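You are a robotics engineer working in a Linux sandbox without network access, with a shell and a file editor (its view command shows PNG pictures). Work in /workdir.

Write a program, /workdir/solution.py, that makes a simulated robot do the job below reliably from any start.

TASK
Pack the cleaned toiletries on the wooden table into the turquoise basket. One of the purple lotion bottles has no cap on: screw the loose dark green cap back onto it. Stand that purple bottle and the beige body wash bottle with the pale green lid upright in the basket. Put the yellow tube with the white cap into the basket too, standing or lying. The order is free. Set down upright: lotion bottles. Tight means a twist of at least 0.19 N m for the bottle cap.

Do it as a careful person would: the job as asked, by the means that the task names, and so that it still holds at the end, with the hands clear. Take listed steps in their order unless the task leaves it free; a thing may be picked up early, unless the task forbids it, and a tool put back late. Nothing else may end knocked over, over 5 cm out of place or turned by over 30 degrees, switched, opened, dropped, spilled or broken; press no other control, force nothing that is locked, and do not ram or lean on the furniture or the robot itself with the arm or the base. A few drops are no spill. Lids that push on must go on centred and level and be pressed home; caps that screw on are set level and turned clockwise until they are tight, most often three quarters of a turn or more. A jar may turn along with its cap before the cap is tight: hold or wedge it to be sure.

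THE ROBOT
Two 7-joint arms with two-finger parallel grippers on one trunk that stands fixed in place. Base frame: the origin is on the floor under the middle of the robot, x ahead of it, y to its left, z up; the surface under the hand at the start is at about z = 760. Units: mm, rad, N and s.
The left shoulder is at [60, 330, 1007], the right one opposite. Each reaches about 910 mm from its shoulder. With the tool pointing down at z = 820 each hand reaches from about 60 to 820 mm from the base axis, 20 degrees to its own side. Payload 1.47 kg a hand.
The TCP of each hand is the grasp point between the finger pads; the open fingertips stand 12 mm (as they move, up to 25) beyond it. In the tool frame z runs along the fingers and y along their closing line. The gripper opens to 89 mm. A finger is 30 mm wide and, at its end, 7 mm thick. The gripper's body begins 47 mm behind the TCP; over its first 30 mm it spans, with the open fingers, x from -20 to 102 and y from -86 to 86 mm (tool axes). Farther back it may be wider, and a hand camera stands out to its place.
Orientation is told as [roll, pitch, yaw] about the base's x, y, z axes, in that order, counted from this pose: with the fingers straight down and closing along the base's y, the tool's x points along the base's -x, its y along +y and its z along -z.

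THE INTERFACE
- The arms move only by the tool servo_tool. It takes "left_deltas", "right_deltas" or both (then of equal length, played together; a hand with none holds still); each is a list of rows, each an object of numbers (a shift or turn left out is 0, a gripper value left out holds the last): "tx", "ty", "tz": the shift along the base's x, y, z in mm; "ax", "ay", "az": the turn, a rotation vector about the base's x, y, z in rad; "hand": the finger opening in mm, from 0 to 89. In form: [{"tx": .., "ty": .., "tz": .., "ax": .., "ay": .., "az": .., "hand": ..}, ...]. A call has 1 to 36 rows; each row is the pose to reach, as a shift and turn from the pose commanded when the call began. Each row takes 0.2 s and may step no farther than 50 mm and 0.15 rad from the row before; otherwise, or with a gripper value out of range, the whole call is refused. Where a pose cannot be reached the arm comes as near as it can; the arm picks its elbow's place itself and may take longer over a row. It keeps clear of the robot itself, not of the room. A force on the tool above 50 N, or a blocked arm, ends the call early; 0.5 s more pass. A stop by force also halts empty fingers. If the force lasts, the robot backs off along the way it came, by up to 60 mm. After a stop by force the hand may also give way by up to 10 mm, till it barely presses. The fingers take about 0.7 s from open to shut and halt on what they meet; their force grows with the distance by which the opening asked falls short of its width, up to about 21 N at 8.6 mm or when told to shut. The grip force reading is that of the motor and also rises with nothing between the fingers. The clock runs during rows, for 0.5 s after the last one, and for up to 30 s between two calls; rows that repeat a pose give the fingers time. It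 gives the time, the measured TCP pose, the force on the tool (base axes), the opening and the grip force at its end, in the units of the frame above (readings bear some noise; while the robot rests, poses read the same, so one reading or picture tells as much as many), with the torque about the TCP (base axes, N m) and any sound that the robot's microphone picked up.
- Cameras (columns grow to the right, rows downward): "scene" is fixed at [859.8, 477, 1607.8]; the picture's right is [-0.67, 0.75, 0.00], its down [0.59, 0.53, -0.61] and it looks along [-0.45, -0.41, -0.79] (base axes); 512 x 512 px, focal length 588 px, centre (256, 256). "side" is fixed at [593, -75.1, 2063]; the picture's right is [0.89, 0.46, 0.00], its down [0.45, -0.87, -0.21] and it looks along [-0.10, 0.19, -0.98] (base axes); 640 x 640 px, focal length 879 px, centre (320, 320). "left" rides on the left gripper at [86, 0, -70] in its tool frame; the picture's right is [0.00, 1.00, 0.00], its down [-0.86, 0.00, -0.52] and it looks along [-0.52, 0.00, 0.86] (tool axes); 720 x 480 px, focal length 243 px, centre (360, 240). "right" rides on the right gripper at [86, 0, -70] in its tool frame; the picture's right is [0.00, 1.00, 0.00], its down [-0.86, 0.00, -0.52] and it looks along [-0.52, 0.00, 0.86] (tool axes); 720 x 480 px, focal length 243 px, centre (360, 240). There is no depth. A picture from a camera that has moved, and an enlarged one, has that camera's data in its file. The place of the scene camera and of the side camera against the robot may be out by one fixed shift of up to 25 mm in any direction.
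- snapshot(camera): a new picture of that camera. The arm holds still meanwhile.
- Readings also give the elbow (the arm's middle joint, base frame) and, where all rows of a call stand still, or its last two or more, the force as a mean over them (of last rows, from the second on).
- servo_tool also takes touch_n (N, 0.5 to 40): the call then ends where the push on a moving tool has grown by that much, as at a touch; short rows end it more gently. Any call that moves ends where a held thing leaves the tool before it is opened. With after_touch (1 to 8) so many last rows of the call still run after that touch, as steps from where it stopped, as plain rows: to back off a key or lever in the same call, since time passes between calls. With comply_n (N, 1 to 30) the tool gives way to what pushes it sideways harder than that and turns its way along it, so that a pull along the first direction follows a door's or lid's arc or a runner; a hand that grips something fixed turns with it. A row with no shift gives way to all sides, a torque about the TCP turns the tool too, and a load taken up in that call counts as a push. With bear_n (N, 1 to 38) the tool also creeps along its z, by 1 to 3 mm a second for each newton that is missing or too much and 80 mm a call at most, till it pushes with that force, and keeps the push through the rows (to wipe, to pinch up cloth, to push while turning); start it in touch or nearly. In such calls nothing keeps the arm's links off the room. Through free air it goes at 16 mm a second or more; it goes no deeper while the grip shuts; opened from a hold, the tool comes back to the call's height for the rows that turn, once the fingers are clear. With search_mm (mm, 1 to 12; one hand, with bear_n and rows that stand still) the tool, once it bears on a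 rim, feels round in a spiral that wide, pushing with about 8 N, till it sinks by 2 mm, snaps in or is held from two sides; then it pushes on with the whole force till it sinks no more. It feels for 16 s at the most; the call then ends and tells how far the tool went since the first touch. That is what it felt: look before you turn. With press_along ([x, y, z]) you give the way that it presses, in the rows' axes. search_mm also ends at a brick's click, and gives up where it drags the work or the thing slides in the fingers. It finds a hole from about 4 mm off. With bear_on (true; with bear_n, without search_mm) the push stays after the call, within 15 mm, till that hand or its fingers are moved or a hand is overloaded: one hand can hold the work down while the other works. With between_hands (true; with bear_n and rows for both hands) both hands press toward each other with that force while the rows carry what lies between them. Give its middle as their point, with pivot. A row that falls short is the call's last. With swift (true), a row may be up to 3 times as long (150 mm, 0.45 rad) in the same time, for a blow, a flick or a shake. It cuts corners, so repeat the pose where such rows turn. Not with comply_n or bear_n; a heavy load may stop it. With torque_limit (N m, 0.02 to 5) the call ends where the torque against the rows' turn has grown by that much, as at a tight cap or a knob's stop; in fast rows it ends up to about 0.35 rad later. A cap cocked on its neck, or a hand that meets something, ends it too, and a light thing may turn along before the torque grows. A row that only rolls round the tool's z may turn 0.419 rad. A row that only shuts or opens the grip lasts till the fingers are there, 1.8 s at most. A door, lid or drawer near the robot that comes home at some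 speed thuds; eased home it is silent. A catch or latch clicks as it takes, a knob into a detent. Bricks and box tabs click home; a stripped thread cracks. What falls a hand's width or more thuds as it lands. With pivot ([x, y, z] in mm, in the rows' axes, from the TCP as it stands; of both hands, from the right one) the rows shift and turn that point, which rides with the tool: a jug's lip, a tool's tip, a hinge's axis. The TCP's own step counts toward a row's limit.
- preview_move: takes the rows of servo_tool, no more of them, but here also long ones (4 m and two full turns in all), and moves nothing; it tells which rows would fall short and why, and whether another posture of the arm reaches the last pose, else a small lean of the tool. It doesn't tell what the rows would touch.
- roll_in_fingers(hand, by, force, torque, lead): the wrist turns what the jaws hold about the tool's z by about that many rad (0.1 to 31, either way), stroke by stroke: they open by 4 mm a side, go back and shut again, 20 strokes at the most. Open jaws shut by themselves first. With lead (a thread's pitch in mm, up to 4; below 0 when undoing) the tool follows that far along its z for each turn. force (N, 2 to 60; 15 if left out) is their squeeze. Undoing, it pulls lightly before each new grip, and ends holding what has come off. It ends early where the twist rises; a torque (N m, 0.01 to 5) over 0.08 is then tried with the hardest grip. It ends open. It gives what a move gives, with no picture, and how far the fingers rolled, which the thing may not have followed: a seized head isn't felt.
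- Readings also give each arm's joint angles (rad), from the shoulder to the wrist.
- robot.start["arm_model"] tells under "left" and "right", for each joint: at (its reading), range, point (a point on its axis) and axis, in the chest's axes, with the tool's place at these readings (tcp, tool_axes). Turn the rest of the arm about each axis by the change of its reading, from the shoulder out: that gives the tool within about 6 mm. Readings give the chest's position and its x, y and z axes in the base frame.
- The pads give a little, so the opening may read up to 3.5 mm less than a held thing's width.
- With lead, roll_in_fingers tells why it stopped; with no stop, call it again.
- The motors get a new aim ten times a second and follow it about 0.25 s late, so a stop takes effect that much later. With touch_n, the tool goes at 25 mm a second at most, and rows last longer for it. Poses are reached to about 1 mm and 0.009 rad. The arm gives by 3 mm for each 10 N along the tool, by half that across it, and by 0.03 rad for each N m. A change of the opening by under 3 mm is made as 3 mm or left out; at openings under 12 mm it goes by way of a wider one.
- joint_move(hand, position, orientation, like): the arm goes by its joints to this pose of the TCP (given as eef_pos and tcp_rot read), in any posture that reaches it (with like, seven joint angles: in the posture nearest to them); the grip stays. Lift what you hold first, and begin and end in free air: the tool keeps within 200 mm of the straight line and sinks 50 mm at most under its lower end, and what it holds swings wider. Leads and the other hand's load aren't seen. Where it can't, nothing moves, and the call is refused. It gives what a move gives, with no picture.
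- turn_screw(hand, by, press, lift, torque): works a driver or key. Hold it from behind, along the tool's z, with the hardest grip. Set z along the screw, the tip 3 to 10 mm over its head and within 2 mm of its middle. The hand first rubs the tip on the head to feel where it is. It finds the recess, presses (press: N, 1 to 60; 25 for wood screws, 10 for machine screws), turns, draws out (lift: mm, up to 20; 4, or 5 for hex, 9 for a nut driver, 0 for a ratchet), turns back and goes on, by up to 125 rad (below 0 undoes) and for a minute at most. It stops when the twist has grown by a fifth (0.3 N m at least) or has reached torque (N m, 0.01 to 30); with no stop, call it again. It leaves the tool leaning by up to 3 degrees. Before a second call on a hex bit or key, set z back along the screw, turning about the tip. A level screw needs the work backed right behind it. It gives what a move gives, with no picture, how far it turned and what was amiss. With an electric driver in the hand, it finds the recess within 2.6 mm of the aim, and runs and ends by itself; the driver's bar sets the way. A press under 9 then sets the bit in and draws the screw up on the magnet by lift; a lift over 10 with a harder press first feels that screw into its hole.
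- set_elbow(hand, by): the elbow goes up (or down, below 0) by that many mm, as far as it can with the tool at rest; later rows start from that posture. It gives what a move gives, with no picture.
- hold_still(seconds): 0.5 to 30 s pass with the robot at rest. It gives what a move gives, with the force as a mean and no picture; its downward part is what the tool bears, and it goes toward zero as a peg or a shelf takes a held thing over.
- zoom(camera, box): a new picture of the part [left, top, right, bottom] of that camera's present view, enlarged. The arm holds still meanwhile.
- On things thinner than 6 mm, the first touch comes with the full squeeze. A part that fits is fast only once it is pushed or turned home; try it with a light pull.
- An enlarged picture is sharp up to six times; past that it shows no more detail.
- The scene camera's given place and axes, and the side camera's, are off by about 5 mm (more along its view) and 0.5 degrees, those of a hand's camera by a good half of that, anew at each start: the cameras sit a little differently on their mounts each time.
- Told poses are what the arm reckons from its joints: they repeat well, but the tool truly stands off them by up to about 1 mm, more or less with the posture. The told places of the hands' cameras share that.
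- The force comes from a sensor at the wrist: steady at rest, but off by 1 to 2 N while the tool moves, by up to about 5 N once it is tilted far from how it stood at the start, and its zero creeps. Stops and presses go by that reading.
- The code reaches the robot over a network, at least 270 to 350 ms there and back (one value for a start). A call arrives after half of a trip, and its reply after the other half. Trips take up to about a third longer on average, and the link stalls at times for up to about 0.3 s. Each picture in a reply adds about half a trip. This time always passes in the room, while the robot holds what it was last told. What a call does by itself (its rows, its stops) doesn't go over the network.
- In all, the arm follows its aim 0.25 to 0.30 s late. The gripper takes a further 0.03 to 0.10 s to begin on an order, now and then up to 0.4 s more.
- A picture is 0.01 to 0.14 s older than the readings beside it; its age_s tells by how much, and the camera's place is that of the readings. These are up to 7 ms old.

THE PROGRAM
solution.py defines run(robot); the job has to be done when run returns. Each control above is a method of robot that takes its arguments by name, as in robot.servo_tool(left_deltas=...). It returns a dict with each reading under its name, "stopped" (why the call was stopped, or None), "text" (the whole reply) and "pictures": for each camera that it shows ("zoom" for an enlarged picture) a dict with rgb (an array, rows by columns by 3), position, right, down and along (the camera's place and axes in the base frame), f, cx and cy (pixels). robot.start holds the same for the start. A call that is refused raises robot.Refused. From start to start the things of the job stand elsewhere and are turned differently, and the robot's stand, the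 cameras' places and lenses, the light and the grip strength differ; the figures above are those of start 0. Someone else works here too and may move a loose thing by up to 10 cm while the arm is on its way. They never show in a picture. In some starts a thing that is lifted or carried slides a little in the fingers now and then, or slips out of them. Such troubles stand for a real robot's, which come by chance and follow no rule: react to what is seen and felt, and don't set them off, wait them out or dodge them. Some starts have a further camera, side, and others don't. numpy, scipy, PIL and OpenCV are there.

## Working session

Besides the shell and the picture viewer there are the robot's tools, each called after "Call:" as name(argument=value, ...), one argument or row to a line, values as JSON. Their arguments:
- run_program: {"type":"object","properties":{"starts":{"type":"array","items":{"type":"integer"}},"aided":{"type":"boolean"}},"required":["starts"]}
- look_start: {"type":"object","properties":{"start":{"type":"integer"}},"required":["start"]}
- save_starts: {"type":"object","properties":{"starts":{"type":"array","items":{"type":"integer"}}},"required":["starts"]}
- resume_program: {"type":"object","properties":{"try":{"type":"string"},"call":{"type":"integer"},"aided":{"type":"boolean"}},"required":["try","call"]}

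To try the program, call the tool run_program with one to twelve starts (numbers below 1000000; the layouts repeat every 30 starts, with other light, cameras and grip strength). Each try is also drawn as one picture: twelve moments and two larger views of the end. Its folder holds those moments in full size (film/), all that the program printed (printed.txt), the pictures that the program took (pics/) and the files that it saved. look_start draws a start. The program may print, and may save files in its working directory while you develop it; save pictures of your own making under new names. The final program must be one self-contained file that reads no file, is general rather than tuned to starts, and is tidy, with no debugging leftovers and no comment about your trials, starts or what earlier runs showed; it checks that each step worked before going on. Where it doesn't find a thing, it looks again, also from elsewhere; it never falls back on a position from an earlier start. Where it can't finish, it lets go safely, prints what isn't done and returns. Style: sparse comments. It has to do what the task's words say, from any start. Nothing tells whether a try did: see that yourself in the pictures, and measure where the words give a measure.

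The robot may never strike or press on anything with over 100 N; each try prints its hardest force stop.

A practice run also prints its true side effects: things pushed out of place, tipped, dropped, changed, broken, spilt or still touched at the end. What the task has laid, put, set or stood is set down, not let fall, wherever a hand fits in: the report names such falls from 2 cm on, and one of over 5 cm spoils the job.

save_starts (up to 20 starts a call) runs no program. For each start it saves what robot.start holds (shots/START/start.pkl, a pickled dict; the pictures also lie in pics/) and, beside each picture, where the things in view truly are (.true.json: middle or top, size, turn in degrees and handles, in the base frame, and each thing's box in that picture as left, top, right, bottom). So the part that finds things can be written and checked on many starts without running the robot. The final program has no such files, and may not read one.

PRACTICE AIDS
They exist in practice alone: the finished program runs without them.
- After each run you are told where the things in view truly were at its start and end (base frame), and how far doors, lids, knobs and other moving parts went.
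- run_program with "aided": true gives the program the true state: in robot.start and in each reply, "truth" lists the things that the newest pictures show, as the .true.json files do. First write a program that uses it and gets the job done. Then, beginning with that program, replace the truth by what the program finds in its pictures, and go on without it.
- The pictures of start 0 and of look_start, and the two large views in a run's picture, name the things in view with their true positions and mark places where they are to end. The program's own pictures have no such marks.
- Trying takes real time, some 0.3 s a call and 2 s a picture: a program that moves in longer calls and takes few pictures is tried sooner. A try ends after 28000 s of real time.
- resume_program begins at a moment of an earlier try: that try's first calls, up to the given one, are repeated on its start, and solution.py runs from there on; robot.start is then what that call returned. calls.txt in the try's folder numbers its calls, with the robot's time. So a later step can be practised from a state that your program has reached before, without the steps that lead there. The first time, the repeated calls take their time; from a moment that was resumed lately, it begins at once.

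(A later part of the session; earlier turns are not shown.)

```bash
cd /workdir; cat > /tmp/a.py <<'E'
import pickle, json, numpy as np, glob
for i in range(40):
    s=pickle.load(open(f'shots/{i}/start.pkl','rb'))
    T={}
    for f in glob.glob(f'shots/{i}/pics/*.true.json'):
        for t in json.load(open(f))['things']:
            T[t['name']]=t
    print(i, list(s['pictures']), s['left_eef_pos'], s['right_eef_pos'], s['chest position'], s['left_tcp_rot'],s['right_tcp_rot'])
    for n,t in sorted(T.items()):
        if n in('basket',): continue
        print('    ',n,t.get('centre'),t.get('size'),t.get('yaw'),t.get('tilt'),t.get('foot_top_z'), t.get('axis',''))
E
python3 /tmp/a.py | cut -c1-200
```

```text
0 ['scene', 'right', 'left', 'side'] [367.6, 280.5, 1144.4] [379.9, -95.5, 1132.1] [-0.0, 0.1, 1007.0] [-0.004, 0.002, -0.002] [0.0, 0.004, 0.0]
     body wash bottle [530.0, 90.0, 821.0] [75.0, 40.0, 123.0] -55.0 0 [760.0, 883.0] 
     body wash bottle lid [530.0, 90.0, 889.0] None None None None [-0.58, 0.82, 0.0]
     bottle cap [540.0, -100.0, 775.0] [32.0, 32.0, 30.0] -90.0 0 [760.0, 790.0] 
     plastic basket [606.0, 342.0, 800.0] [262.0, 184.0, 80.0] -73.0 0 [760.0, 840.0] 
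     slim lotion bottle [654.0, 1.0, 840.0] [61.0, 38.0, 160.0] -61.0 0 [760.0, 920.0] 
     sun lotion tube [652.0, 154.0, 774.0] [42.0, 35.0, 125.0] 154.0 85 [748.0, 800.0] 
1 ['scene', 'right', 'left', 'side'] [361.5, 150.9, 1159.6] [442.8, -135.3, 1059.2] [-0.0, -0.1, 1007.0] [0.0, 0.0, 0.0] [0.0, 0.0, 0.0]
     body wash bottle [422.0, -117.0, 821.0] [75.0, 40.0, 123.0] 86.0 0 [760.0, 883.0] 
     body wash bottle lid [422.0, -117.0, 889.0] None None None None [-0.06, -1.0, 0.0]
     bottle cap [490.0, -100.0, 775.0] [32.0, 32.0, 30.0] -90.0 0 [760.0, 790.0] 
     plastic basket [659.0, 327.0, 800.0] [262.0, 184.0, 80.0] -137.0 0 [760.0, 840.0] 
     slim lotion bottle [619.0, -48.0, 840.0] [61.0, 38.0, 160.0] -2.0 0 [760.0, 920.0] 
     sun lotion tube [815.0, -231.0, 774.0] [42.0, 35.0, 125.0] 29.0 85 [748.0, 800.0] 
     wet wipe [528.0, -358.0, 783.0] None None None None 
     wipes pack [527.0, -353.0, 778.0] [273.0, 128.0, 36.0] -170.0 0 [760.0, 796.0] 
     wipes pack flap [527.0, -353.0, 797.0] None None None None [0.99, 0.17, 0.0]
2 ['scene', 'right', 'left', 'side'] [371.7, 123.5, 1130.7] [354.1, -166.7, 1113.7] [0.1, -0.0, 1007.0] [0.002, 0.0, 0.0] [0.0, 0.0, 0.0]
     body wash bottle [443.0, 170.0, 821.0] [75.0, 40.0, 123.0] -53.0 0 [760.0, 883.0] 
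     body wash bottle lid [443.0, 170.0, 889.0] None None None None [-0.6, 0.8, 0.0]
     bottle cap [540.0, -150.0, 775.0] [32.0, 32.0, 30.0] -90.0 0 [760.0, 790.0] 
     plastic basket [811.0, 278.0, 800.0] [262.0, 184.0, 80.0] 110.0 0 [760.0, 840.0] 
     slim lotion bottle [738.0, -123.0, 840.0] [61.0, 38.0, 160.0] 176.0 0 [760.0, 920.0] 
     sun lotion tube [750.0, -287.0, 774.0] [42.0, 35.0, 125.0] -22.0 85 [748.0, 800.0] 
3 ['scene', 'right', 'left', 'side'] [395.5, 240.3, 1081.1] [367.0, -136.1, 1127.6] [-0.1, -0.0, 1007.0] [0.0, -0.002, 0.0] [0.002, -0.002, 0.0]
     body wash bottle [441.0, -5.0, 821.0] [75.0, 40.0, 123.0] 151.0 0 [760.0, 883.0] 
     body wash bottle lid [441.0, -5.0, 889.0] None None None None [0.87, -0.49, 0.0]
     bottle cap [540.0, -100.0, 775.0] [32.0, 32.0, 30.0] -90.0 0 [760.0, 790.0] 
     plastic basket [761.0, 240.0, 800.0] [262.0, 184.0, 80.0] -117.0 0 [760.0, 840.0] 
     slim lotion bottle [665.0, 17.0, 840.0] [61.0, 38.0, 160.0] 39.0 0 [760.0, 920.0] 
     sun lotion tube [757.0, -51.0, 774.0] [42.0, 35.0, 125.0] -7.0 85 [748.0, 800.0] 
     wipes pack flap [577.0, -353.0, 797.0] None None None None [0.99, 0.17, 0.0]
4 ['scene', 'right', 'left', 'side'] [355.8, 162.4, 1145.6] [420.6, -194.2, 1055.4] [-0.1, 0.0, 1006.9] [-0.005, 0.0, 0.002] [0.0, 0.0, -0.002]
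     body wash bottle [486.0, -11.0, 821.0] [75.0, 40.0, 123.0] 153.0 0 [760.0, 883.0] 
     body wash bottle lid [486.0, -11.0, 889.0] None None None None [0.89, -0.46, 0.0]
     bottle cap [540.0, -200.0, 775.0] [32.0, 32.0, 30.0] -90.0 0 [760.0, 790.0] 
     plastic basket [799.0, 235.0, 800.0] [262.0, 184.0, 80.0] 178.0 0 [760.0, 840.0] 
     slim lotion bottle [762.0, 5.0, 840.0] [61.0, 38.0, 160.0] 57.0 0 [760.0, 920.0] 
     sun lotion tube [697.0, -154.0, 774.0] [42.0, 35.0, 125.0] 51.0 85 [748.0, 800.0] 
     tube cap [745.0, -193.0, 780.0] [36.0, 36.0, 22.0] 51.0 85 [758.0, 801.0] 
     wet wipe [578.0, -458.0, 783.0] None None None None 
     wipes pack [577.0, -454.0, 778.0] [273.0, 128.0, 36.0] -170.0 0 [760.0, 796.0] 
     wipes pack flap [577.0, -453.0, 797.0] None None None None [0.99, 0.17, 0.0]
5 ['scene', 'right', 'left', 'side'] [351.0, 173.4, 1112.8] [428.2, -175.3, 1064.7] [0.1, 0.0, 1007.0] [-0.002, 0.0, 0.0] [-0.002, 0.0, -0.002]
     body wash bottle [585.0, -179.0, 821.0] [75.0, 40.0, 123.0] 155.0 0 [760.0, 883.0] 
     body wash bottle lid [585.0, -179.0, 889.0] None None None None [0.91, -0.42, 0.0]
     bottle cap [490.0, -200.0, 775.0] [32.0, 32.0, 30.0] -90.0 0 [760.0, 790.0] 
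     plastic basket [665.0, 224.0, 800.0] [262.0, 184.0, 80.0] -145.0 0 [760.0, 840.0] 
     slim lotion bottle [588.0, 34.0, 840.0] [61.0, 38.0, 160.0] 173.0 0 [760.0, 920.0] 
     sun lotion tube [795.0, -216.0, 774.0] [42.0, 35.0, 125.0] 143.0 85 [748.0, 800.0] 
     wet wipe [528.0, -458.0, 783.0] None None None None 
     wipes pack [527.0, -454.0, 778.0] [273.0, 128.0, 36.0] -170.0 0 [760.0, 796.0] 
     wipes pack flap [527.0, -453.0, 797.0] None None None None [0.99, 0.17, 0.0]
6 ['scene', 'right', 'left', 'side'] [343.7, 188.0, 1122.7] [420.4, -192.8, 1054.7] [-0.1, 0.1, 1006.9] [0.0, -0.002, 0.002] [-0.002, 0.0, 0.0]
     body wash bottle [332.0, 246.0, 821.0] [75.0, 40.0, 123.0] 4.0 0 [760.0, 883.0] 
     body wash bottle lid [332.0, 246.0, 889.0] None None None None [-1.0, -0.07, 0.0]
     bottle cap [490.0, -100.0, 775.0] [32.0, 32.0, 30.0] -90.0 0 [760.0, 790.0] 
     plastic basket [769.0, 337.0, 800.0] [262.0, 184.0, 80.0] 138.0 0 [760.0, 840.0] 
     slim lotion bottle [571.0, -206.0, 840.0] [61.0, 38.0, 160.0] -29.0 0 [760.0, 920.0] 
     sun lotion tube [893.0, -184.0, 774.0] [42.0, 35.0, 125.0] 109.0 85 [748.0, 800.0] 
     wet wipe [528.0, -358.0, 783.0] None None None None 
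     wipes pack [527.0, -354.0, 778.0] [273.0, 128.0, 36.0] -170.0 0 [760.0, 796.0] 
     wipes pack flap [527.0, -353.0, 797.0] None None None None [0.99, 0.17, 0.0]
7 ['scene', 'right', 'left', 'side'] [336.1, 200.9, 1135.4] [380.3, -93.6, 1145.4] [-0.1, 0.1, 1007.0] [0.0, 0.0, 0.0] [0.0, -0.002, -0.002]
     body wash bottle [384.0, -56.0, 821.0] [75.0, 40.0, 123.0] -175.0 0 [760.0, 883.0] 
     body wash bottle lid [384.0, -56.0, 889.0] None None None None [1.0, 0.08, 0.0]
     bottle cap [540.0, -100.0, 775.0] [32.0, 32.0, 30.0] -90.0 0 [760.0, 790.0] 
     plastic basket [807.0, 378.0, 800.0] [262.0, 184.0, 80.0] 94.0 0 [760.0, 840.0] 
     slim lotion bottle [680.0, 136.0, 840.0] [61.0, 38.0, 160.0] 164.0 0 [760.0, 920.0] 
     sun lotion tube [746.0, -189.0, 774.0] [42.0, 35.0, 125.0] 8.0 85 [748.0, 800.0] 
8 ['scene', 'right', 'left', 'side'] [500.0, 407.2, 1055.1] [462.3, -21.0, 1127.6] [-0.0, 0.1, 1007.0] [0.0, 0.0, 0.0] [0.0, 0.0, 0.0]
     body wash bottle [444.0, 218.0, 821.0] [75.0, 40.0, 123.0] -111.0 0 [760.0, 883.0] 
     body wash bottle lid [444.0, 218.0, 889.0] None None None None [0.36, 0.93, 0.0]
     bottle cap [540.0, -100.0, 775.0] [32.0, 32.0, 30.0] -90.0 0 [760.0, 790.0] 
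     nail brush [680.0, 690.0, 777.0] [95.0, 36.0, 34.0] -15.0 0 [760.0, 794.0] 
     plastic basket [733.0, 362.0, 800.0] [262.0, 184.0, 80.0] 1.0 0 [760.0, 840.0] 
     slim lotion bottle [710.0, 147.0, 840.0] [61.0, 38.0, 160.0] 135.0 0 [760.0, 920.0] 
     sponge [700.0, 570.0, 776.0] None None None None 
     sun lotion tube [633.0, 95.0, 774.0] [42.0, 35.0, 125.0] 164.0 85 [748.0, 800.0] 
     tube cap [649.0, 155.0, 780.0] [36.0, 36.0, 22.0] 164.0 85 [758.0, 801.0] 
9 ['scene', 'right', 'left', 'side'] [376.0, 109.5, 1104.8] [331.7, -624.4, 1092.7] [-0.1, 0.0, 1007.0] [0.0, 0.0, 0.0] [0.0, 0.0, -0.002]
     body wash bottle [514.0, -66.0, 821.0] [75.0, 40.0, 123.0] 163.0 0 [760.0, 883.0] 
     body wash bottle lid [514.0, -66.0, 889.0] None None None None [0.96, -0.29, 0.0]
     plastic basket [692.0, 266.0, 800.0] [262.0, 184.0, 80.0] -67.0 0 [760.0, 840.0] 
     slim lotion bottle [722.0, -231.0, 840.0] [61.0, 38.0, 160.0] 174.0 0 [760.0, 920.0] 
     sun lotion tube [914.0, -165.0, 774.0] [42.0, 35.0, 125.0] 144.0 85 [748.0, 800.0] 
10 ['scene', 'right', 'left', 'side'] [394.8, 242.0, 1059.3] [378.2, -101.1, 1096.1] [0.1, 0.1, 1007.2] [-0.004, 0.0, 0.002] [0.0, 0.0, 0.001]
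     body wash bottle [668.0, -129.0, 821.0] [75.0, 40.0, 123.0] -16.0 0 [760.0, 883.0] 
     body wash bottle lid [668.0, -129.0, 889.0] None None None None [-0.96, 0.28, 0.0]
     bottle cap [540.0, -150.0, 775.0] [32.0, 32.0, 30.0] -90.0 0 [760.0, 790.0] 
     plastic basket [665.0, 310.0, 800.0] [262.0, 184.0, 80.0] 43.0 0 [760.0, 840.0] 
     slim lotion bottle [621.0, 0.0, 840.0] [61.0, 38.0, 160.0] -153.0 0 [760.0, 920.0] 
     sun lotion tube [789.0, 62.0, 774.0] [42.0, 35.0, 125.0] -110.0 85 [748.0, 800.0] 
11 ['scene', 'right', 'left', 'side'] [346.2, 184.2, 1132.8] [389.0, -558.2, 1081.4] [0.0, 0.0, 1007.1] [0.002, -0.002, 0.0] [0.0, 0.0, 0.0]
     body wash bottle [462.0, 21.0, 821.0] [75.0, 40.0, 123.0] -68.0 0 [760.0, 883.0] 
     body wash bottle lid [462.0, 21.0, 889.0] None None None None [-0.37, 0.93, 0.0]
     plastic basket [771.0, 377.0, 800.0] [262.0, 184.0, 80.0] 157.0 0 [760.0, 840.0] 
     slim lotion bottle [710.0, -53.0, 840.0] [61.0, 38.0, 160.0] -30.0 0 [760.0, 920.0] 
     sun lotion tube [967.0, 151.0, 774.0] [42.0, 35.0, 125.0] 98.0 85 [748.0, 800.0] 
     wet wipe [628.0, -358.0, 783.0] None None None None 
     wipes pack [627.0, -354.0, 778.0] [273.0, 128.0, 36.0] -170.0 0 [760.0, 796.0] 
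     wipes pack flap [627.0, -353.0, 797.0] None None None None [0.99, 0.17, 0.0]
12 ['scene', 'right', 'left', 'side'] [355.9, 164.3, 1127.7] [399.4, -233.9, 1106.2] [0.1, -0.1, 1006.9] [0.002, 0.0, 0.0] [0.002, -0.002, 0.002]
     body wash bottle [468.0, -97.0, 821.0] [75.0, 40.0, 123.0] -17.0 0 [760.0, 883.0] 
     body wash bottle lid [468.0, -97.0, 889.0] None None None None [-0.96, 0.29, 0.0]
     bottle cap [590.0, -200.0, 775.0] [32.0, 32.0, 30.0] -90.0 0 [760.0, 790.0] 
     plastic basket [727.0, 190.0, 800.0] [262.0, 184.0, 80.0] -155.0 0 [760.0, 840.0] 
     slim lotion bottle [724.0, -116.0, 840.0] [61.0, 38.0, 160.0] -123.0 0 [760.0, 920.0] 
     sun lotion tube [873.0, -136.0, 774.0] [42.0, 35.0, 125.0] 99.0 85 [748.0, 800.0] 
     wipes pack flap [627.0, -453.0, 797.0] None None None None [0.99, 0.17, 0.0]
13 ['scene', 'right', 'left', 'side'] [381.8, 86.9, 1148.4] [399.8, -232.9, 1081.0] [-0.0, -0.0, 1007.1] [0.0, 0.0, 0.0] [0.0, 0.0, -0.001]
     body wash bottle [502.0, -107.0, 821.0] [75.0, 40.0, 123.0] 66.0 0 [760.0, 883.0] 
     body wash bottle lid [502.0, -107.0, 889.0] None None None None [-0.41, -0.91, 0.0]
     bottle cap [590.0, -150.0, 775.0] [32.0, 32.0, 30.0] -90.0 0 [760.0, 790.0] 
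     plastic basket [746.0, 186.0, 800.0] [262.0, 184.0, 80.0] -152.0 0 [760.0, 840.0] 
     slim lotion bottle [857.0, -168.0, 840.0] [61.0, 38.0, 160.0] 65.0 0 [760.0, 920.0] 
     sun lotion tube [807.0, -156.0, 774.0] [42.0, 35.0, 125.0] 146.0 85 [748.0, 800.0] 
     wet wipe [628.0, -408.0, 783.0] None None None None 
     wipes pack [627.0, -404.0, 778.0] [273.0, 128.0, 36.0] -170.0 0 [760.0, 796.0] 
     wipes pack flap [627.0, -403.0, 797.0] None None None None [0.99, 0.17, 0.0]
14 ['scene', 'right', 'left', 'side'] [369.8, 128.7, 1138.3] [327.3, -628.2, 1069.4] [-0.1, 0.1, 1006.9] [0.0, 0.0, 0.0] [0.0, 0.0, -0.002]
     body wash bottle [543.0, -206.0, 821.0] [75.0, 40.0, 123.0] -4.0 0 [760.0, 883.0] 
     plastic basket [686.0, 276.0, 800.0] [262.0, 184.0, 80.0] -56.0 0 [760.0, 840.0] 
     slim lotion bottle [736.0, -222.0, 840.0] [61.0, 38.0, 160.0] 159.0 0 [760.0, 920.0] 
     sun lotion tube [569.0, -158.0, 774.0] [42.0, 35.0, 125.0] -82.0 85 [748.0, 800.0] 
     wet wipe [528.0, -408.0, 783.0] None None None None 
     wipes pack [527.0, -404.0, 778.0] [273.0, 128.0, 36.0] -170.0 0 [760.0, 796.0] 
     wipes pack flap [527.0, -403.0, 797.0] None None None None [0.99, 0.17, 0.0]
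15 ['scene', 'right', 'left', 'side'] [376.1, 109.0, 1148.9] [416.3, -201.7, 1070.2] [0.1, 0.1, 1007.0] [0.001, 0.0, 0.0] [0.002, 0.0, 0.0]
     body wash bottle [502.0, 115.0, 821.0] [75.0, 40.0, 123.0] 114.0 0 [760.0, 883.0] 
     body wash bottle lid [502.0, 115.0, 889.0] None None None None [0.4, -0.91, 0.0]
     bottle cap [540.0, -150.0, 775.0] [32.0, 32.0, 30.0] -90.0 0 [760.0, 790.0] 
     plastic basket [708.0, 186.0, 800.0] [262.0, 184.0, 80.0] -43.0 0 [760.0, 840.0] 
     slim lotion bottle [642.0, -163.0, 840.0] [61.0, 38.0, 160.0] -96.0 0 [760.0, 920.0] 
     sun lotion tube [749.0, -67.0, 774.0] [42.0, 35.0, 125.0] -179.0 85 [748.0, 800.0] 
     wet wipe [578.0, -408.0, 783.0] None None None None 
     wipes pack [577.0, -404.0, 778.0] [273.0, 128.0, 36.0] -170.0 0 [760.0, 796.0] 
     wipes pack flap [577.0, -403.0, 797.0] None None None None [0.99, 0.17, 0.0]
16 ['scene', 'right', 'left', 'side'] [371.0, 123.8, 1158.4] [407.8, -217.9, 1092.3] [0.0, -0.0, 1007.1] [0.0, 0.002, -0.002] [-0.002, 0.0, 0.0]
     body wash bottle [414.0, 153.0, 821.0] [75.0, 40.0, 123.0] 99.0 0 [760.0, 883.0] 
     body wash bottle lid [414.0, 153.0, 889.0] None None None None [0.15, -0.99, 0.0]
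     bottle cap [540.0, -200.0, 775.0] [32.0, 32.0, 30.0] -90.0 0 [760.0, 790.0] 
     plastic basket [823.0, 109.0, 800.0] [262.0, 184.0, 80.0] -12.0 0 [760.0, 840.0] 
     slim lotion bottle [713.0, -148.0, 840.0] [61.0, 38.0, 160.0] -63.0 0 [760.0, 920.0] 
     sun lotion tube [904.0, -249.0, 774.0] [42.0, 35.0, 125.0] 110.0 85 [748.0, 800.0] 
     wet wipe [578.0, -458.0, 783.0] None None None None 
     wipes pack [577.0, -454.0, 778.0] [273.0, 128.0, 36.0] -170.0 0 [760.0, 796.0] 
     wipes pack flap [577.0, -453.0, 797.0] None None None None [0.99, 0.17, 0.0]
17 ['scene', 'right', 'left', 'side'] [383.5, 79.8, 1155.4] [322.9, -632.1, 1148.6] [-0.0, -0.1, 1007.0] [-0.002, -0.002, 0.0] [0.003, 0.001, -0.005]
     body wash bottle [442.0, -41.0, 821.0] [75.0, 40.0, 123.0] 57.0 0 [760.0, 883.0] 
     body wash bottle lid [442.0, -41.0, 889.0] None None None None [-0.54, -0.84, 0.0]
     plastic basket [750.0, 167.0, 800.0] [262.0, 184.0, 80.0] 136.0 0 [760.0, 840.0] 
     slim lotion bottle [694.0, -279.0, 840.0] [61.0, 38.0, 160.0] -90.0 0 [760.0, 920.0] 
     sun lotion tube [910.0, 18.0, 774.0] [42.0, 35.0, 125.0] 146.0 85 [748.0, 800.0] 
18 ['scene', 'right', 'left', 'side'] [406.8, 220.0, 1092.3] [365.5, -141.1, 1138.1] [0.1, 0.0, 1006.9] [0.0, 0.0, 0.0] [0.0, 0.0, -0.001]
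     body wash bottle [574.0, 161.0, 821.0] [75.0, 40.0, 123.0] 27.0 0 [760.0, 883.0] 
     body wash bottle lid [574.0, 161.0, 889.0] None None None None [-0.89, -0.46, 0.0]
     bottle cap [540.0, -150.0, 775.0] [32.0, 32.0, 30.0] -90.0 0 [760.0, 790.0] 
     plastic basket [826.0, 261.0, 800.0] [262.0, 184.0, 80.0] -79.0 0 [760.0, 840.0] 
     slim lotion bottle [762.0, -71.0, 840.0] [61.0, 38.0, 160.0] 100.0 0 [760.0, 920.0] 
     sun lotion tube [659.0, -215.0, 774.0] [42.0, 35.0, 125.0] -48.0 85 [748.0, 800.0] 
19 ['scene', 'right', 'left', 'side'] [346.1, 183.5, 1111.0] [374.0, -116.6, 1120.7] [-0.1, 0.0, 1006.9] [0.0, 0.0, 0.0] [0.002, 0.0, -0.002]
     body wash bottle [412.0, -88.0, 821.0] [75.0, 40.0, 123.0] -144.0 0 [760.0, 883.0] 
     body wash bottle lid [412.0, -88.0, 889.0] None None None None [0.81, 0.58, 0.0]
     bottle cap [540.0, -150.0, 775.0] [32.0, 32.0, 30.0] -90.0 0 [760.0, 790.0] 
< truncated lines 166-181 >
...le lid [579.0, 188.0, 889.0] None None None None [0.66, 0.75, 0.0]
     plastic basket [621.0, 376.0, 800.0] [262.0, 184.0, 80.0] 20.0 0 [760.0, 840.0] 
     slim lotion bottle [804.0, -78.0, 840.0] [61.0, 38.0, 160.0] 52.0 0 [760.0, 920.0] 
     sun lotion tube [706.0, 105.0, 774.0] [42.0, 35.0, 125.0] -18.0 85 [748.0, 800.0] 
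     wet wipe [528.0, -358.0, 783.0] None None None None 
     wipes pack [527.0, -354.0, 778.0] [273.0, 128.0, 36.0] -170.0 0 [760.0, 796.0] 
     wipes pack flap [527.0, -353.0, 797.0] None None None None [0.99, 0.17, 0.0]
22 ['scene', 'right', 'left', 'side'] [352.2, 171.0, 1150.6] [357.2, -159.5, 1097.0] [-0.1, 0.0, 1007.1] [-0.002, 0.0, 0.0] [0.0, 0.0, 0.0]
     body wash bottle [623.0, -173.0, 821.0] [75.0, 40.0, 123.0] 53.0 0 [760.0, 883.0] 
     body wash bottle lid [623.0, -173.0, 889.0] None None None None [-0.6, -0.8, 0.0]
     bottle cap [490.0, -200.0, 775.0] [32.0, 32.0, 30.0] -90.0 0 [760.0, 790.0] 
     plastic basket [715.0, 186.0, 800.0] [262.0, 184.0, 80.0] 179.0 0 [760.0, 840.0] 
     slim lotion bottle [718.0, 7.0, 840.0] [61.0, 38.0, 160.0] 58.0 0 [760.0, 920.0] 
     sun lotion tube [751.0, -97.0, 774.0] [42.0, 35.0, 125.0] -92.0 85 [748.0, 800.0] 
23 ['scene', 'right', 'left', 'side'] [344.2, 186.3, 1121.2] [358.9, -157.2, 1137.6] [0.1, 0.0, 1007.0] [0.0, 0.0, 0.0] [0.0, 0.0, 0.0]
     body wash bottle [491.0, 77.0, 821.0] [75.0, 40.0, 123.0] 50.0 0 [760.0, 883.0] 
     body wash bottle lid [491.0, 77.0, 889.0] None None None None [-0.64, -0.77, 0.0]
     bottle cap [590.0, -150.0, 775.0] [32.0, 32.0, 30.0] -90.0 0 [760.0, 790.0] 
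     plastic basket [715.0, 290.0, 800.0] [262.0, 184.0, 80.0] -38.0 0 [760.0, 840.0] 
     slim lotion bottle [832.0, -206.0, 840.0] [61.0, 38.0, 160.0] -25.0 0 [760.0, 920.0] 
     sun lotion tube [819.0, -61.0, 774.0] [42.0, 35.0, 125.0] -37.0 85 [748.0, 800.0] 
24 ['scene', 'right', 'left', 'side'] [422.9, 188.7, 1085.1] [421.5, -191.8, 1055.4] [0.2, -0.1, 1007.0] [0.0, 0.0, 0.0] [0.0, -0.002, -0.002]
     body wash bottle [582.0, 69.0, 821.0] [75.0, 40.0, 123.0] 171.0 0 [760.0, 883.0] 
     body wash bottle lid [582.0, 69.0, 889.0] None None None None [0.99, -0.16, 0.0]
     bottle cap [490.0, -100.0, 775.0] [32.0, 32.0, 30.0] -90.0 0 [760.0, 790.0] 
     plastic basket [631.0, 337.0, 800.0] [262.0, 184.0, 80.0] 167.0 0 [760.0, 840.0] 
     slim lotion bottle [600.0, -201.0, 840.0] [61.0, 38.0, 160.0] -106.0 0 [760.0, 920.0] 
     sun lotion tube [760.0, -67.0, 774.0] [42.0, 35.0, 125.0] -3.0 85 [748.0, 800.0] 
     tube cap [757.0, -129.0, 780.0] [36.0, 36.0, 22.0] -3.0 85 [758.0, 801.0] 
     wet wipe [528.0, -358.0, 783.0] None None None None 
     wipes pack [527.0, -354.0, 778.0] [273.0, 128.0, 36.0] -170.0 0 [760.0, 796.0] 
     wipes pack flap [527.0, -353.0, 797.0] None None None None [0.99, 0.17, 0.0]
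25 ['scene', 'right', 'left', 'side'] [431.5, 166.0, 1063.0] [426.2, -181.3, 1057.3] [0.1, 0.1, 1006.9] [0.002, 0.002, 0.0] [0.0, 0.0, 0.0]
     body wash bottle [397.0, 95.0, 821.0] [75.0, 40.0, 123.0] 158.0 0 [760.0, 883.0] 
     body wash bottle lid [397.0, 95.0, 889.0] None None None None [0.93, -0.38, 0.0]
     bottle cap [490.0, -200.0, 775.0] [32.0, 32.0, 30.0] -90.0 0 [760.0, 790.0] 
     plastic basket [621.0, 267.0, 800.0] [262.0, 184.0, 80.0] -179.0 0 [760.0, 840.0] 
     slim lotion bottle [796.0, -120.0, 840.0] [61.0, 38.0, 160.0] -36.0 0 [760.0, 920.0] 
     sun lotion tube [672.0, -178.0, 774.0] [42.0, 35.0, 125.0] -129.0 85 [748.0, 800.0] 
     tube cap [624.0, -138.0, 780.0] [36.0, 36.0, 22.0] -129.0 85 [758.0, 801.0] 
     wet wipe [528.0, -458.0, 783.0] None None None None 
     wipes pack [527.0, -453.0, 778.0] [273.0, 128.0, 36.0] -170.0 0 [760.0, 796.0] 
     wipes pack flap [527.0, -453.0, 797.0] None None None None [0.99, 0.17, 0.0]
26 ['scene', 'right', 'left', 'side'] [366.6, 136.3, 1080.7] [456.3, -194.2, 1051.1] [0.1, -0.0, 1006.8] [0.0, 0.0, 0.0] [0.0, 0.0, 0.0]
     body wash bottle [255.0, -106.0, 821.0] [75.0, 40.0, 123.0] -30.0 0 [760.0, 883.0] 
     body wash bottle lid [255.0, -106.0, 889.0] None None None None [-0.87, 0.5, 0.0]
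     bottle cap [840.0, -247.0, 932.0] [32.0, 32.0, 30.0] -90.0 0 [916.0, 947.0] 
     plastic basket [476.0, 137.0, 800.0] [262.0, 184.0, 80.0] -84.0 0 [760.0, 840.0] 
     shampoo bottle lid [854.0, -66.0, 915.0] None None None None [-0.03, 1.0, 0.0]
     slim lotion bottle [652.0, -150.0, 840.0] [61.0, 38.0, 160.0] 147.0 0 [760.0, 920.0] 
     sun lotion tube [741.0, 103.0, 774.0] [42.0, 35.0, 125.0] 19.0 85 [748.0, 800.0] 
     tall lotion bottle [840.0, -247.0, 846.0] [65.0, 39.0, 172.0] -90.0 0 [760.0, 932.0] 
     wet wipe [428.0, -358.0, 783.0] None None None None 
     wipes pack [427.0, -353.0, 778.0] [273.0, 128.0, 36.0] -170.0 0 [760.0, 796.0] 
     wipes pack flap [427.0, -353.0, 797.0] None None None None [0.99, 0.17, 0.0]
27 ['scene', 'right', 'left', 'side'] [370.1, 128.0, 1093.0] [404.8, -224.4, 1089.3] [0.0, -0.2, 1007.1] [0.0, 0.0, 0.0] [0.0, -0.002, 0.0]
     body wash bottle [653.0, -22.0, 821.0] [75.0, 40.0, 123.0] -175.0 0 [760.0, 883.0] 
     body wash bottle lid [653.0, -22.0, 889.0] None None None None [1.0, 0.1, 0.0]
     bottle cap [590.0, -150.0, 775.0] [32.0, 32.0, 30.0] -90.0 0 [760.0, 790.0] 
     plastic basket [751.0, 229.0, 800.0] [262.0, 184.0, 80.0] 46.0 0 [760.0, 840.0] 
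     slim lotion bottle [710.0, -249.0, 840.0] [61.0, 38.0, 160.0] -178.0 0 [760.0, 920.0] 
     sun lotion tube [884.0, -20.0, 774.0] [42.0, 35.0, 125.0] 134.0 85 [748.0, 800.0] 
     wet wipe [628.0, -408.0, 783.0] None None None None 
     wipes pack [627.0, -404.0, 778.0] [273.0, 128.0, 36.0] -170.0 0 [760.0, 796.0] 
     wipes pack flap [627.0, -403.0, 797.0] None None None None [0.99, 0.17, 0.0]
28 ['scene', 'right', 'left', 'side'] [411.3, 211.0, 1087.6] [352.2, -170.9, 1142.7] [0.1, -0.1, 1006.9] [-0.002, 0.0, -0.002] [-0.002, 0.0, 0.0]
     body wash bottle [651.0, -36.0, 821.0] [75.0, 40.0, 123.0] -166.0 0 [760.0, 883.0] 
     body wash bottle lid [651.0, -36.0, 889.0] None None None None [0.97, 0.24, 0.0]
     bottle cap [490.0, -150.0, 775.0] [32.0, 32.0, 30.0] -90.0 0 [760.0, 790.0] 
     plastic basket [749.0, 165.0, 800.0] [262.0, 184.0, 80.0] 69.0 0 [760.0, 840.0] 
     slim lotion bottle [555.0, 23.0, 840.0] [61.0, 38.0, 160.0] -24.0 0 [760.0, 920.0] 
     sun lotion tube [671.0, -160.0, 774.0] [42.0, 35.0, 125.0] -83.0 85 [748.0, 800.0] 
     tube cap [609.0, -166.0, 780.0] [36.0, 36.0, 22.0] -83.0 85 [758.0, 801.0] 
29 ['scene', 'right', 'left', 'side'] [349.6, 177.4, 1111.4] [356.7, -161.0, 1117.8] [0.1, 0.0, 1007.0] [0.0, 0.0, 0.0] [0.0, -0.002, 0.001]
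     body wash bottle [424.0, -62.0, 821.0] [75.0, 40.0, 123.0] 116.0 0 [760.0, 883.0] 
     body wash bottle lid [424.0, -62.0, 889.0] None None None None [0.44, -0.9, 0.0]
     bottle cap [540.0, -200.0, 775.0] [32.0, 32.0, 30.0] -90.0 0 [760.0, 790.0] 
     plastic basket [698.0, 217.0, 800.0] [262.0, 184.0, 80.0] 62.0 0 [760.0, 840.0] 
     slim lotion bottle [722.0, -22.0, 840.0] [61.0, 38.0, 160.0] 3.0 0 [760.0, 920.0] 
     sun lotion tube [913.0, -146.0, 774.0] [42.0, 35.0, 125.0] 52.0 85 [748.0, 800.0] 
30 ['scene', 'right', 'left', 'side'] [341.9, 191.3, 1139.0] [384.3, -75.2, 1144.1] [-0.1, -0.1, 1006.9] [0.0, 0.002, 0.002] [-0.002, 0.0, 0.002]
     body wash bottle [530.0, 90.0, 821.0] [75.0, 40.0, 123.0] -55.0 0 [760.0, 883.0] 
     body wash bottle lid [530.0, 90.0, 889.0] None None None None [-0.58, 0.82, 0.0]
     bottle cap [540.0, -100.0, 775.0] [32.0, 32.0, 30.0] -90.0 0 [760.0, 790.0] 
     plastic basket [606.0, 342.0, 800.0] [262.0, 184.0, 80.0] -73.0 0 [760.0, 840.0] 
     slim lotion bottle [654.0, 1.0, 840.0] [61.0, 38.0, 160.0] -61.0 0 [760.0, 920.0] 
     sun lotion tube [652.0, 154.0, 774.0] [42.0, 35.0, 125.0] 154.0 85 [748.0, 800.0] 
31 ['scene', 'right', 'left', 'side'] [416.4, 203.1, 1086.0] [426.9, -178.3, 1051.6] [-0.1, 0.0, 1007.0] [0.0, -0.001, 0.0] [0.0, 0.0, 0.0]
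     body wash bottle [422.0, -117.0, 821.0] [75.0, 40.0, 123.0] 86.0 0 [760.0, 883.0] 
     body wash bottle lid [422.0, -117.0, 889.0] None None None None [-0.06, -1.0, 0.0]
     bottle cap [490.0, -100.0, 775.0] [32.0, 32.0, 30.0] -90.0 0 [760.0, 790.0] 
     plastic basket [659.0, 327.0, 800.0] [262.0, 184.0, 80.0] -137.0 0 [760.0, 840.0] 
     slim lotion bottle [619.0, -48.0, 840.0] [61.0, 38.0, 160.0] -3.0 0 [760.0, 920.0] 
     sun lotion tube [815.0, -231.0, 774.0] [42.0, 35.0, 125.0] 29.0 85 [748.0, 800.0] 
     wet wipe [528.0, -358.0, 783.0] None None None None 
     wipes pack [527.0, -354.0, 778.0] [273.0, 128.0, 36.0] -170.0 0 [760.0, 796.0] 
     wipes pack flap [527.0, -353.0, 797.0] None None None None [0.99, 0.17, 0.0]
32 ['scene', 'right', 'left', 'side'] [426.1, 179.3, 1075.7] [352.6, -170.3, 1120.7] [-0.1, 0.1, 1007.0] [-0.002, 0.003, 0.001] [-0.002, 0.002, -0.002]
     body wash bottle [443.0, 170.0, 821.0] [75.0, 40.0, 123.0] -53.0 0 [760.0, 883.0] 
     body wash bottle lid [443.0, 170.0, 889.0] None None None None [-0.6, 0.8, 0.0]
     bottle cap [540.0, -150.0, 775.0] [32.0, 32.0, 30.0] -90.0 0 [760.0, 790.0] 
     plastic basket [811.0, 278.0, 800.0] [262.0, 184.0, 80.0] 110.0 0 [760.0, 840.0] 
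     slim lotion bottle [738.0, -123.0, 840.0] [61.0, 38.0, 160.0] 176.0 0 [760.0, 920.0] 
     sun lotion tube [750.0, -286.0, 774.0] [42.0, 35.0, 125.0] -22.0 85 [748.0, 800.0] 
33 ['scene', 'right', 'left', 'side'] [357.9, 159.1, 1133.7] [376.8, -105.2, 1157.4] [-0.0, 0.1, 1007.0] [0.0, 0.0, 0.0] [0.0, 0.0, 0.0]
     body wash bottle [441.0, -5.0, 821.0] [75.0, 40.0, 123.0] 151.0 0 [760.0, 883.0] 
     body wash bottle lid [441.0, -5.0, 889.0] None None None None [0.87, -0.49, 0.0]
     bottle cap [540.0, -100.0, 775.0] [32.0, 32.0, 30.0] -90.0 0 [760.0, 790.0] 
     plastic basket [761.0, 240.0, 800.0] [262.0, 184.0, 80.0] -117.0 0 [760.0, 840.0] 
     slim lotion bottle [665.0, 18.0, 840.0] [61.0, 38.0, 160.0] 39.0 0 [760.0, 920.0] 
     sun lotion tube [757.0, -51.0, 774.0] [42.0, 35.0, 125.0] -7.0 85 [748.0, 800.0] 
34 ['scene', 'right', 'left', 'side'] [339.8, 194.2, 1142.3] [413.3, -207.9, 1083.4] [0.1, -0.1, 1006.9] [0.003, 0.0, 0.0] [0.0, 0.0, 0.0]
     body wash bottle [486.0, -11.0, 821.0] [75.0, 40.0, 123.0] 153.0 0 [760.0, 883.0] 
     body wash bottle lid [486.0, -11.0, 889.0] None None None None [0.89, -0.46, 0.0]
     bottle cap [540.0, -200.0, 775.0] [32.0, 32.0, 30.0] -90.0 0 [760.0, 790.0] 
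     plastic basket [799.0, 235.0, 800.0] [262.0, 184.0, 80.0] 178.0 0 [760.0, 840.0] 
     slim lotion bottle [762.0, 5.0, 840.0] [61.0, 38.0, 160.0] 57.0 0 [760.0, 920.0] 
     sun lotion tube [697.0, -154.0, 774.0] [42.0, 35.0, 125.0] 51.0 85 [748.0, 800.0] 
     wet wipe [578.0, -458.0, 783.0] None None None None 
     wipes pack [577.0, -454.0, 778.0] [273.0, 128.0, 36.0] -170.0 0 [760.0, 796.0] 
     wipes pack flap [577.0, -453.0, 797.0] None None None None [0.99, 0.17, 0.0]
35 ['scene', 'right', 'left', 'side'] [366.3, 138.7, 1105.8] [435.7, -231.9, 1062.3] [0.1, 0.1, 1007.1] [0.0, 0.0, 0.0] [-0.007, -0.002, -0.002]
     body wash bottle [585.0, -179.0, 821.0] [75.0, 40.0, 123.0] 155.0 0 [760.0, 883.0] 
     body wash bottle lid [585.0, -179.0, 889.0] None None None None [0.91, -0.42, 0.0]
     bottle cap [490.0, -200.0, 775.0] [32.0, 32.0, 30.0] -90.0 0 [760.0, 790.0] 
     plastic basket [665.0, 224.0, 800.0] [262.0, 184.0, 80.0] -145.0 0 [760.0, 840.0] 
     slim lotion bottle [588.0, 34.0, 840.0] [61.0, 38.0, 160.0] 173.0 0 [760.0, 920.0] 
     sun lotion tube [795.0, -216.0, 774.0] [42.0, 35.0, 125.0] 143.0 85 [748.0, 800.0] 
     wet wipe [528.0, -458.0, 783.0] None None None None 
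     wipes pack [527.0, -454.0, 778.0] [273.0, 128.0, 36.0] -170.0 0 [760.0, 796.0] 
     wipes pack flap [527.0, -453.0, 797.0] None None None None [0.99, 0.17, 0.0]
36 ['scene', 'right', 'left', 'side'] [360.8, 152.1, 1144.5] [359.4, -156.1, 1103.9] [-0.1, 0.1, 1007.2] [0.0, 0.0, 0.0] [0.0, 0.0, 0.0]
     body wash bottle [332.0, 246.0, 821.0] [75.0, 40.0, 123.0] 4.0 0 [760.0, 883.0] 
     body wash bottle lid [332.0, 246.0, 889.0] None None None None [-1.0, -0.07, 0.0]
     bottle cap [490.0, -100.0, 775.0] [32.0, 32.0, 30.0] -90.0 0 [760.0, 790.0] 
     plastic basket [769.0, 337.0, 800.0] [262.0, 184.0, 80.0] 138.0 0 [760.0, 840.0] 
     slim lotion bottle [571.0, -206.0, 840.0] [61.0, 38.0, 160.0] -29.0 0 [760.0, 920.0] 
     sun lotion tube [893.0, -184.0, 774.0] [42.0, 35.0, 125.0] 109.0 85 [748.0, 800.0] 
     wet wipe [528.0, -358.0, 783.0] None None None None 
     wipes pack [527.0, -353.0, 778.0] [273.0, 128.0, 36.0] -170.0 0 [760.0, 796.0] 
     wipes pack flap [527.0, -353.0, 797.0] None None None None [0.99, 0.17, 0.0]
37 ['scene', 'right', 'left', 'side'] [389.7, 250.0, 1071.6] [372.1, -119.7, 1146.7] [0.1, -0.0, 1007.0] [0.0, -0.003, 0.0] [0.0, 0.002, 0.001]
     body wash bottle [384.0, -56.0, 821.0] [75.0, 40.0, 123.0] -175.0 0 [760.0, 883.0] 
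     body wash bottle lid [384.0, -56.0, 889.0] None None None None [1.0, 0.08, 0.0]
     bottle cap [540.0, -100.0, 775.0] [32.0, 32.0, 30.0] -90.0 0 [760.0, 790.0] 
     plastic basket [807.0, 378.0, 800.0] [262.0, 184.0, 80.0] 94.0 0 [760.0, 840.0] 
     slim lotion bottle [680.0, 136.0, 840.0] [61.0, 38.0, 160.0] 164.0 0 [760.0, 920.0] 
     sun lotion tube [746.0, -189.0, 774.0] [42.0, 35.0, 125.0] 8.0 85 [748.0, 800.0] 
38 ['scene', 'right', 'left', 'side'] [387.6, 253.0, 1147.7] [388.5, -50.5, 1132.3] [-0.1, 0.2, 1007.1] [0.0, 0.0, 0.0] [-0.002, -0.002, -0.002]
     body wash bottle [444.0, 218.0, 821.0] [75.0, 40.0, 123.0] -111.0 0 [760.0, 883.0] 
     body wash bottle lid [444.0, 218.0, 889.0] None None None None [0.36, 0.93, 0.0]
     bottle cap [540.0, -100.0, 775.0] [32.0, 32.0, 30.0] -90.0 0 [760.0, 790.0] 
     plastic basket [733.0, 362.0, 800.0] [262.0, 184.0, 80.0] 1.0 0 [760.0, 840.0] 
     slim lotion bottle [710.0, 147.0, 840.0] [61.0, 38.0, 160.0] 135.0 0 [760.0, 920.0] 
     sun lotion tube [633.0, 95.0, 774.0] [42.0, 35.0, 125.0] 164.0 85 [748.0, 800.0] 
39 ['scene', 'right', 'left', 'side'] [429.3, 172.9, 1069.3] [411.1, -212.3, 1052.6] [0.1, 0.1, 1007.0] [0.0, 0.0, 0.0] [0.0, 0.0, 0.0]
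     body wash bottle [514.0, -66.0, 821.0] [75.0, 40.0, 123.0] 163.0 0 [760.0, 883.0] 
     body wash bottle lid [514.0, -66.0, 889.0] None None None None [0.96, -0.29, 0.0]
     bottle cap [590.0, -150.0, 775.0] [32.0, 32.0, 30.0] -90.0 0 [760.0, 790.0] 
     plastic basket [692.0, 266.0, 800.0] [262.0, 184.0, 80.0] -67.0 0 [760.0, 840.0] 
     slim lotion bottle [722.0, -231.0, 840.0] [61.0, 38.0, 160.0] 174.0 0 [760.0, 920.0] 
     sun lotion tube [914.0, -165.0, 774.0] [42.0, 35.0, 125.0] 144.0 85 [748.0, 800.0] 
     wet wipe [628.0, -408.0, 783.0] None None None None 
     wipes pack [627.0, -404.0, 778.0] [273.0, 128.0, 36.0] -170.0 0 [760.0, 796.0] 
     wipes pack flap [627.0, -403.0, 797.0] None None None None [0.99, 0.17, 0.0]
```

```bash
cd /workdir; mkdir -p dev view; cat > dev/mont.py <<'E'
import sys, cv2, numpy as np
def montage(files, cols, w, out, labels=None):
    ims=[]
    for k,f in enumerate(files):
        im=cv2.imread(f) if isinstance(f,str) else f
        h=int(im.shape[0]*w/im.shape[1])
        im=cv2.resize(im,(w,h),interpolation=cv2.INTER_AREA if w<im.shape[1] else cv2.INTER_CUBIC)
        if labels: cv2.putText(im,str(labels[k]),(5,18),0,0.6,(0,255,255),2)
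        ims.append(im)
    H=max(i.shape[0] for i in ims)
    ims=[np.pad(i,((0,H-i.shape[0]),(0,0),(0,0))) for i in ims]
    while len(ims)%cols: ims.append(np.zeros_like(ims[0]))
    cv2.imwrite(out,np.vstack([np.hstack(ims[i:i+cols]) for i in range(0,len(ims),cols)]))
E
cd dev; python3 -c "
from mont import *
r=range(1,13)
montage([f'../shots/{i}/pics/000_scene.png' for i in r],4,400,'../view/m_scene.png',list(r))
montage([f'../shots/{i}/pics/000_side.png' for i in r],4,400,'../view/m_side.png',list(r))
montage([f'../shots/{i}/pics/000_right.png' for i in r],3,540,'../view/m_right.png',list(r))
"
```

```text
(no output)
```

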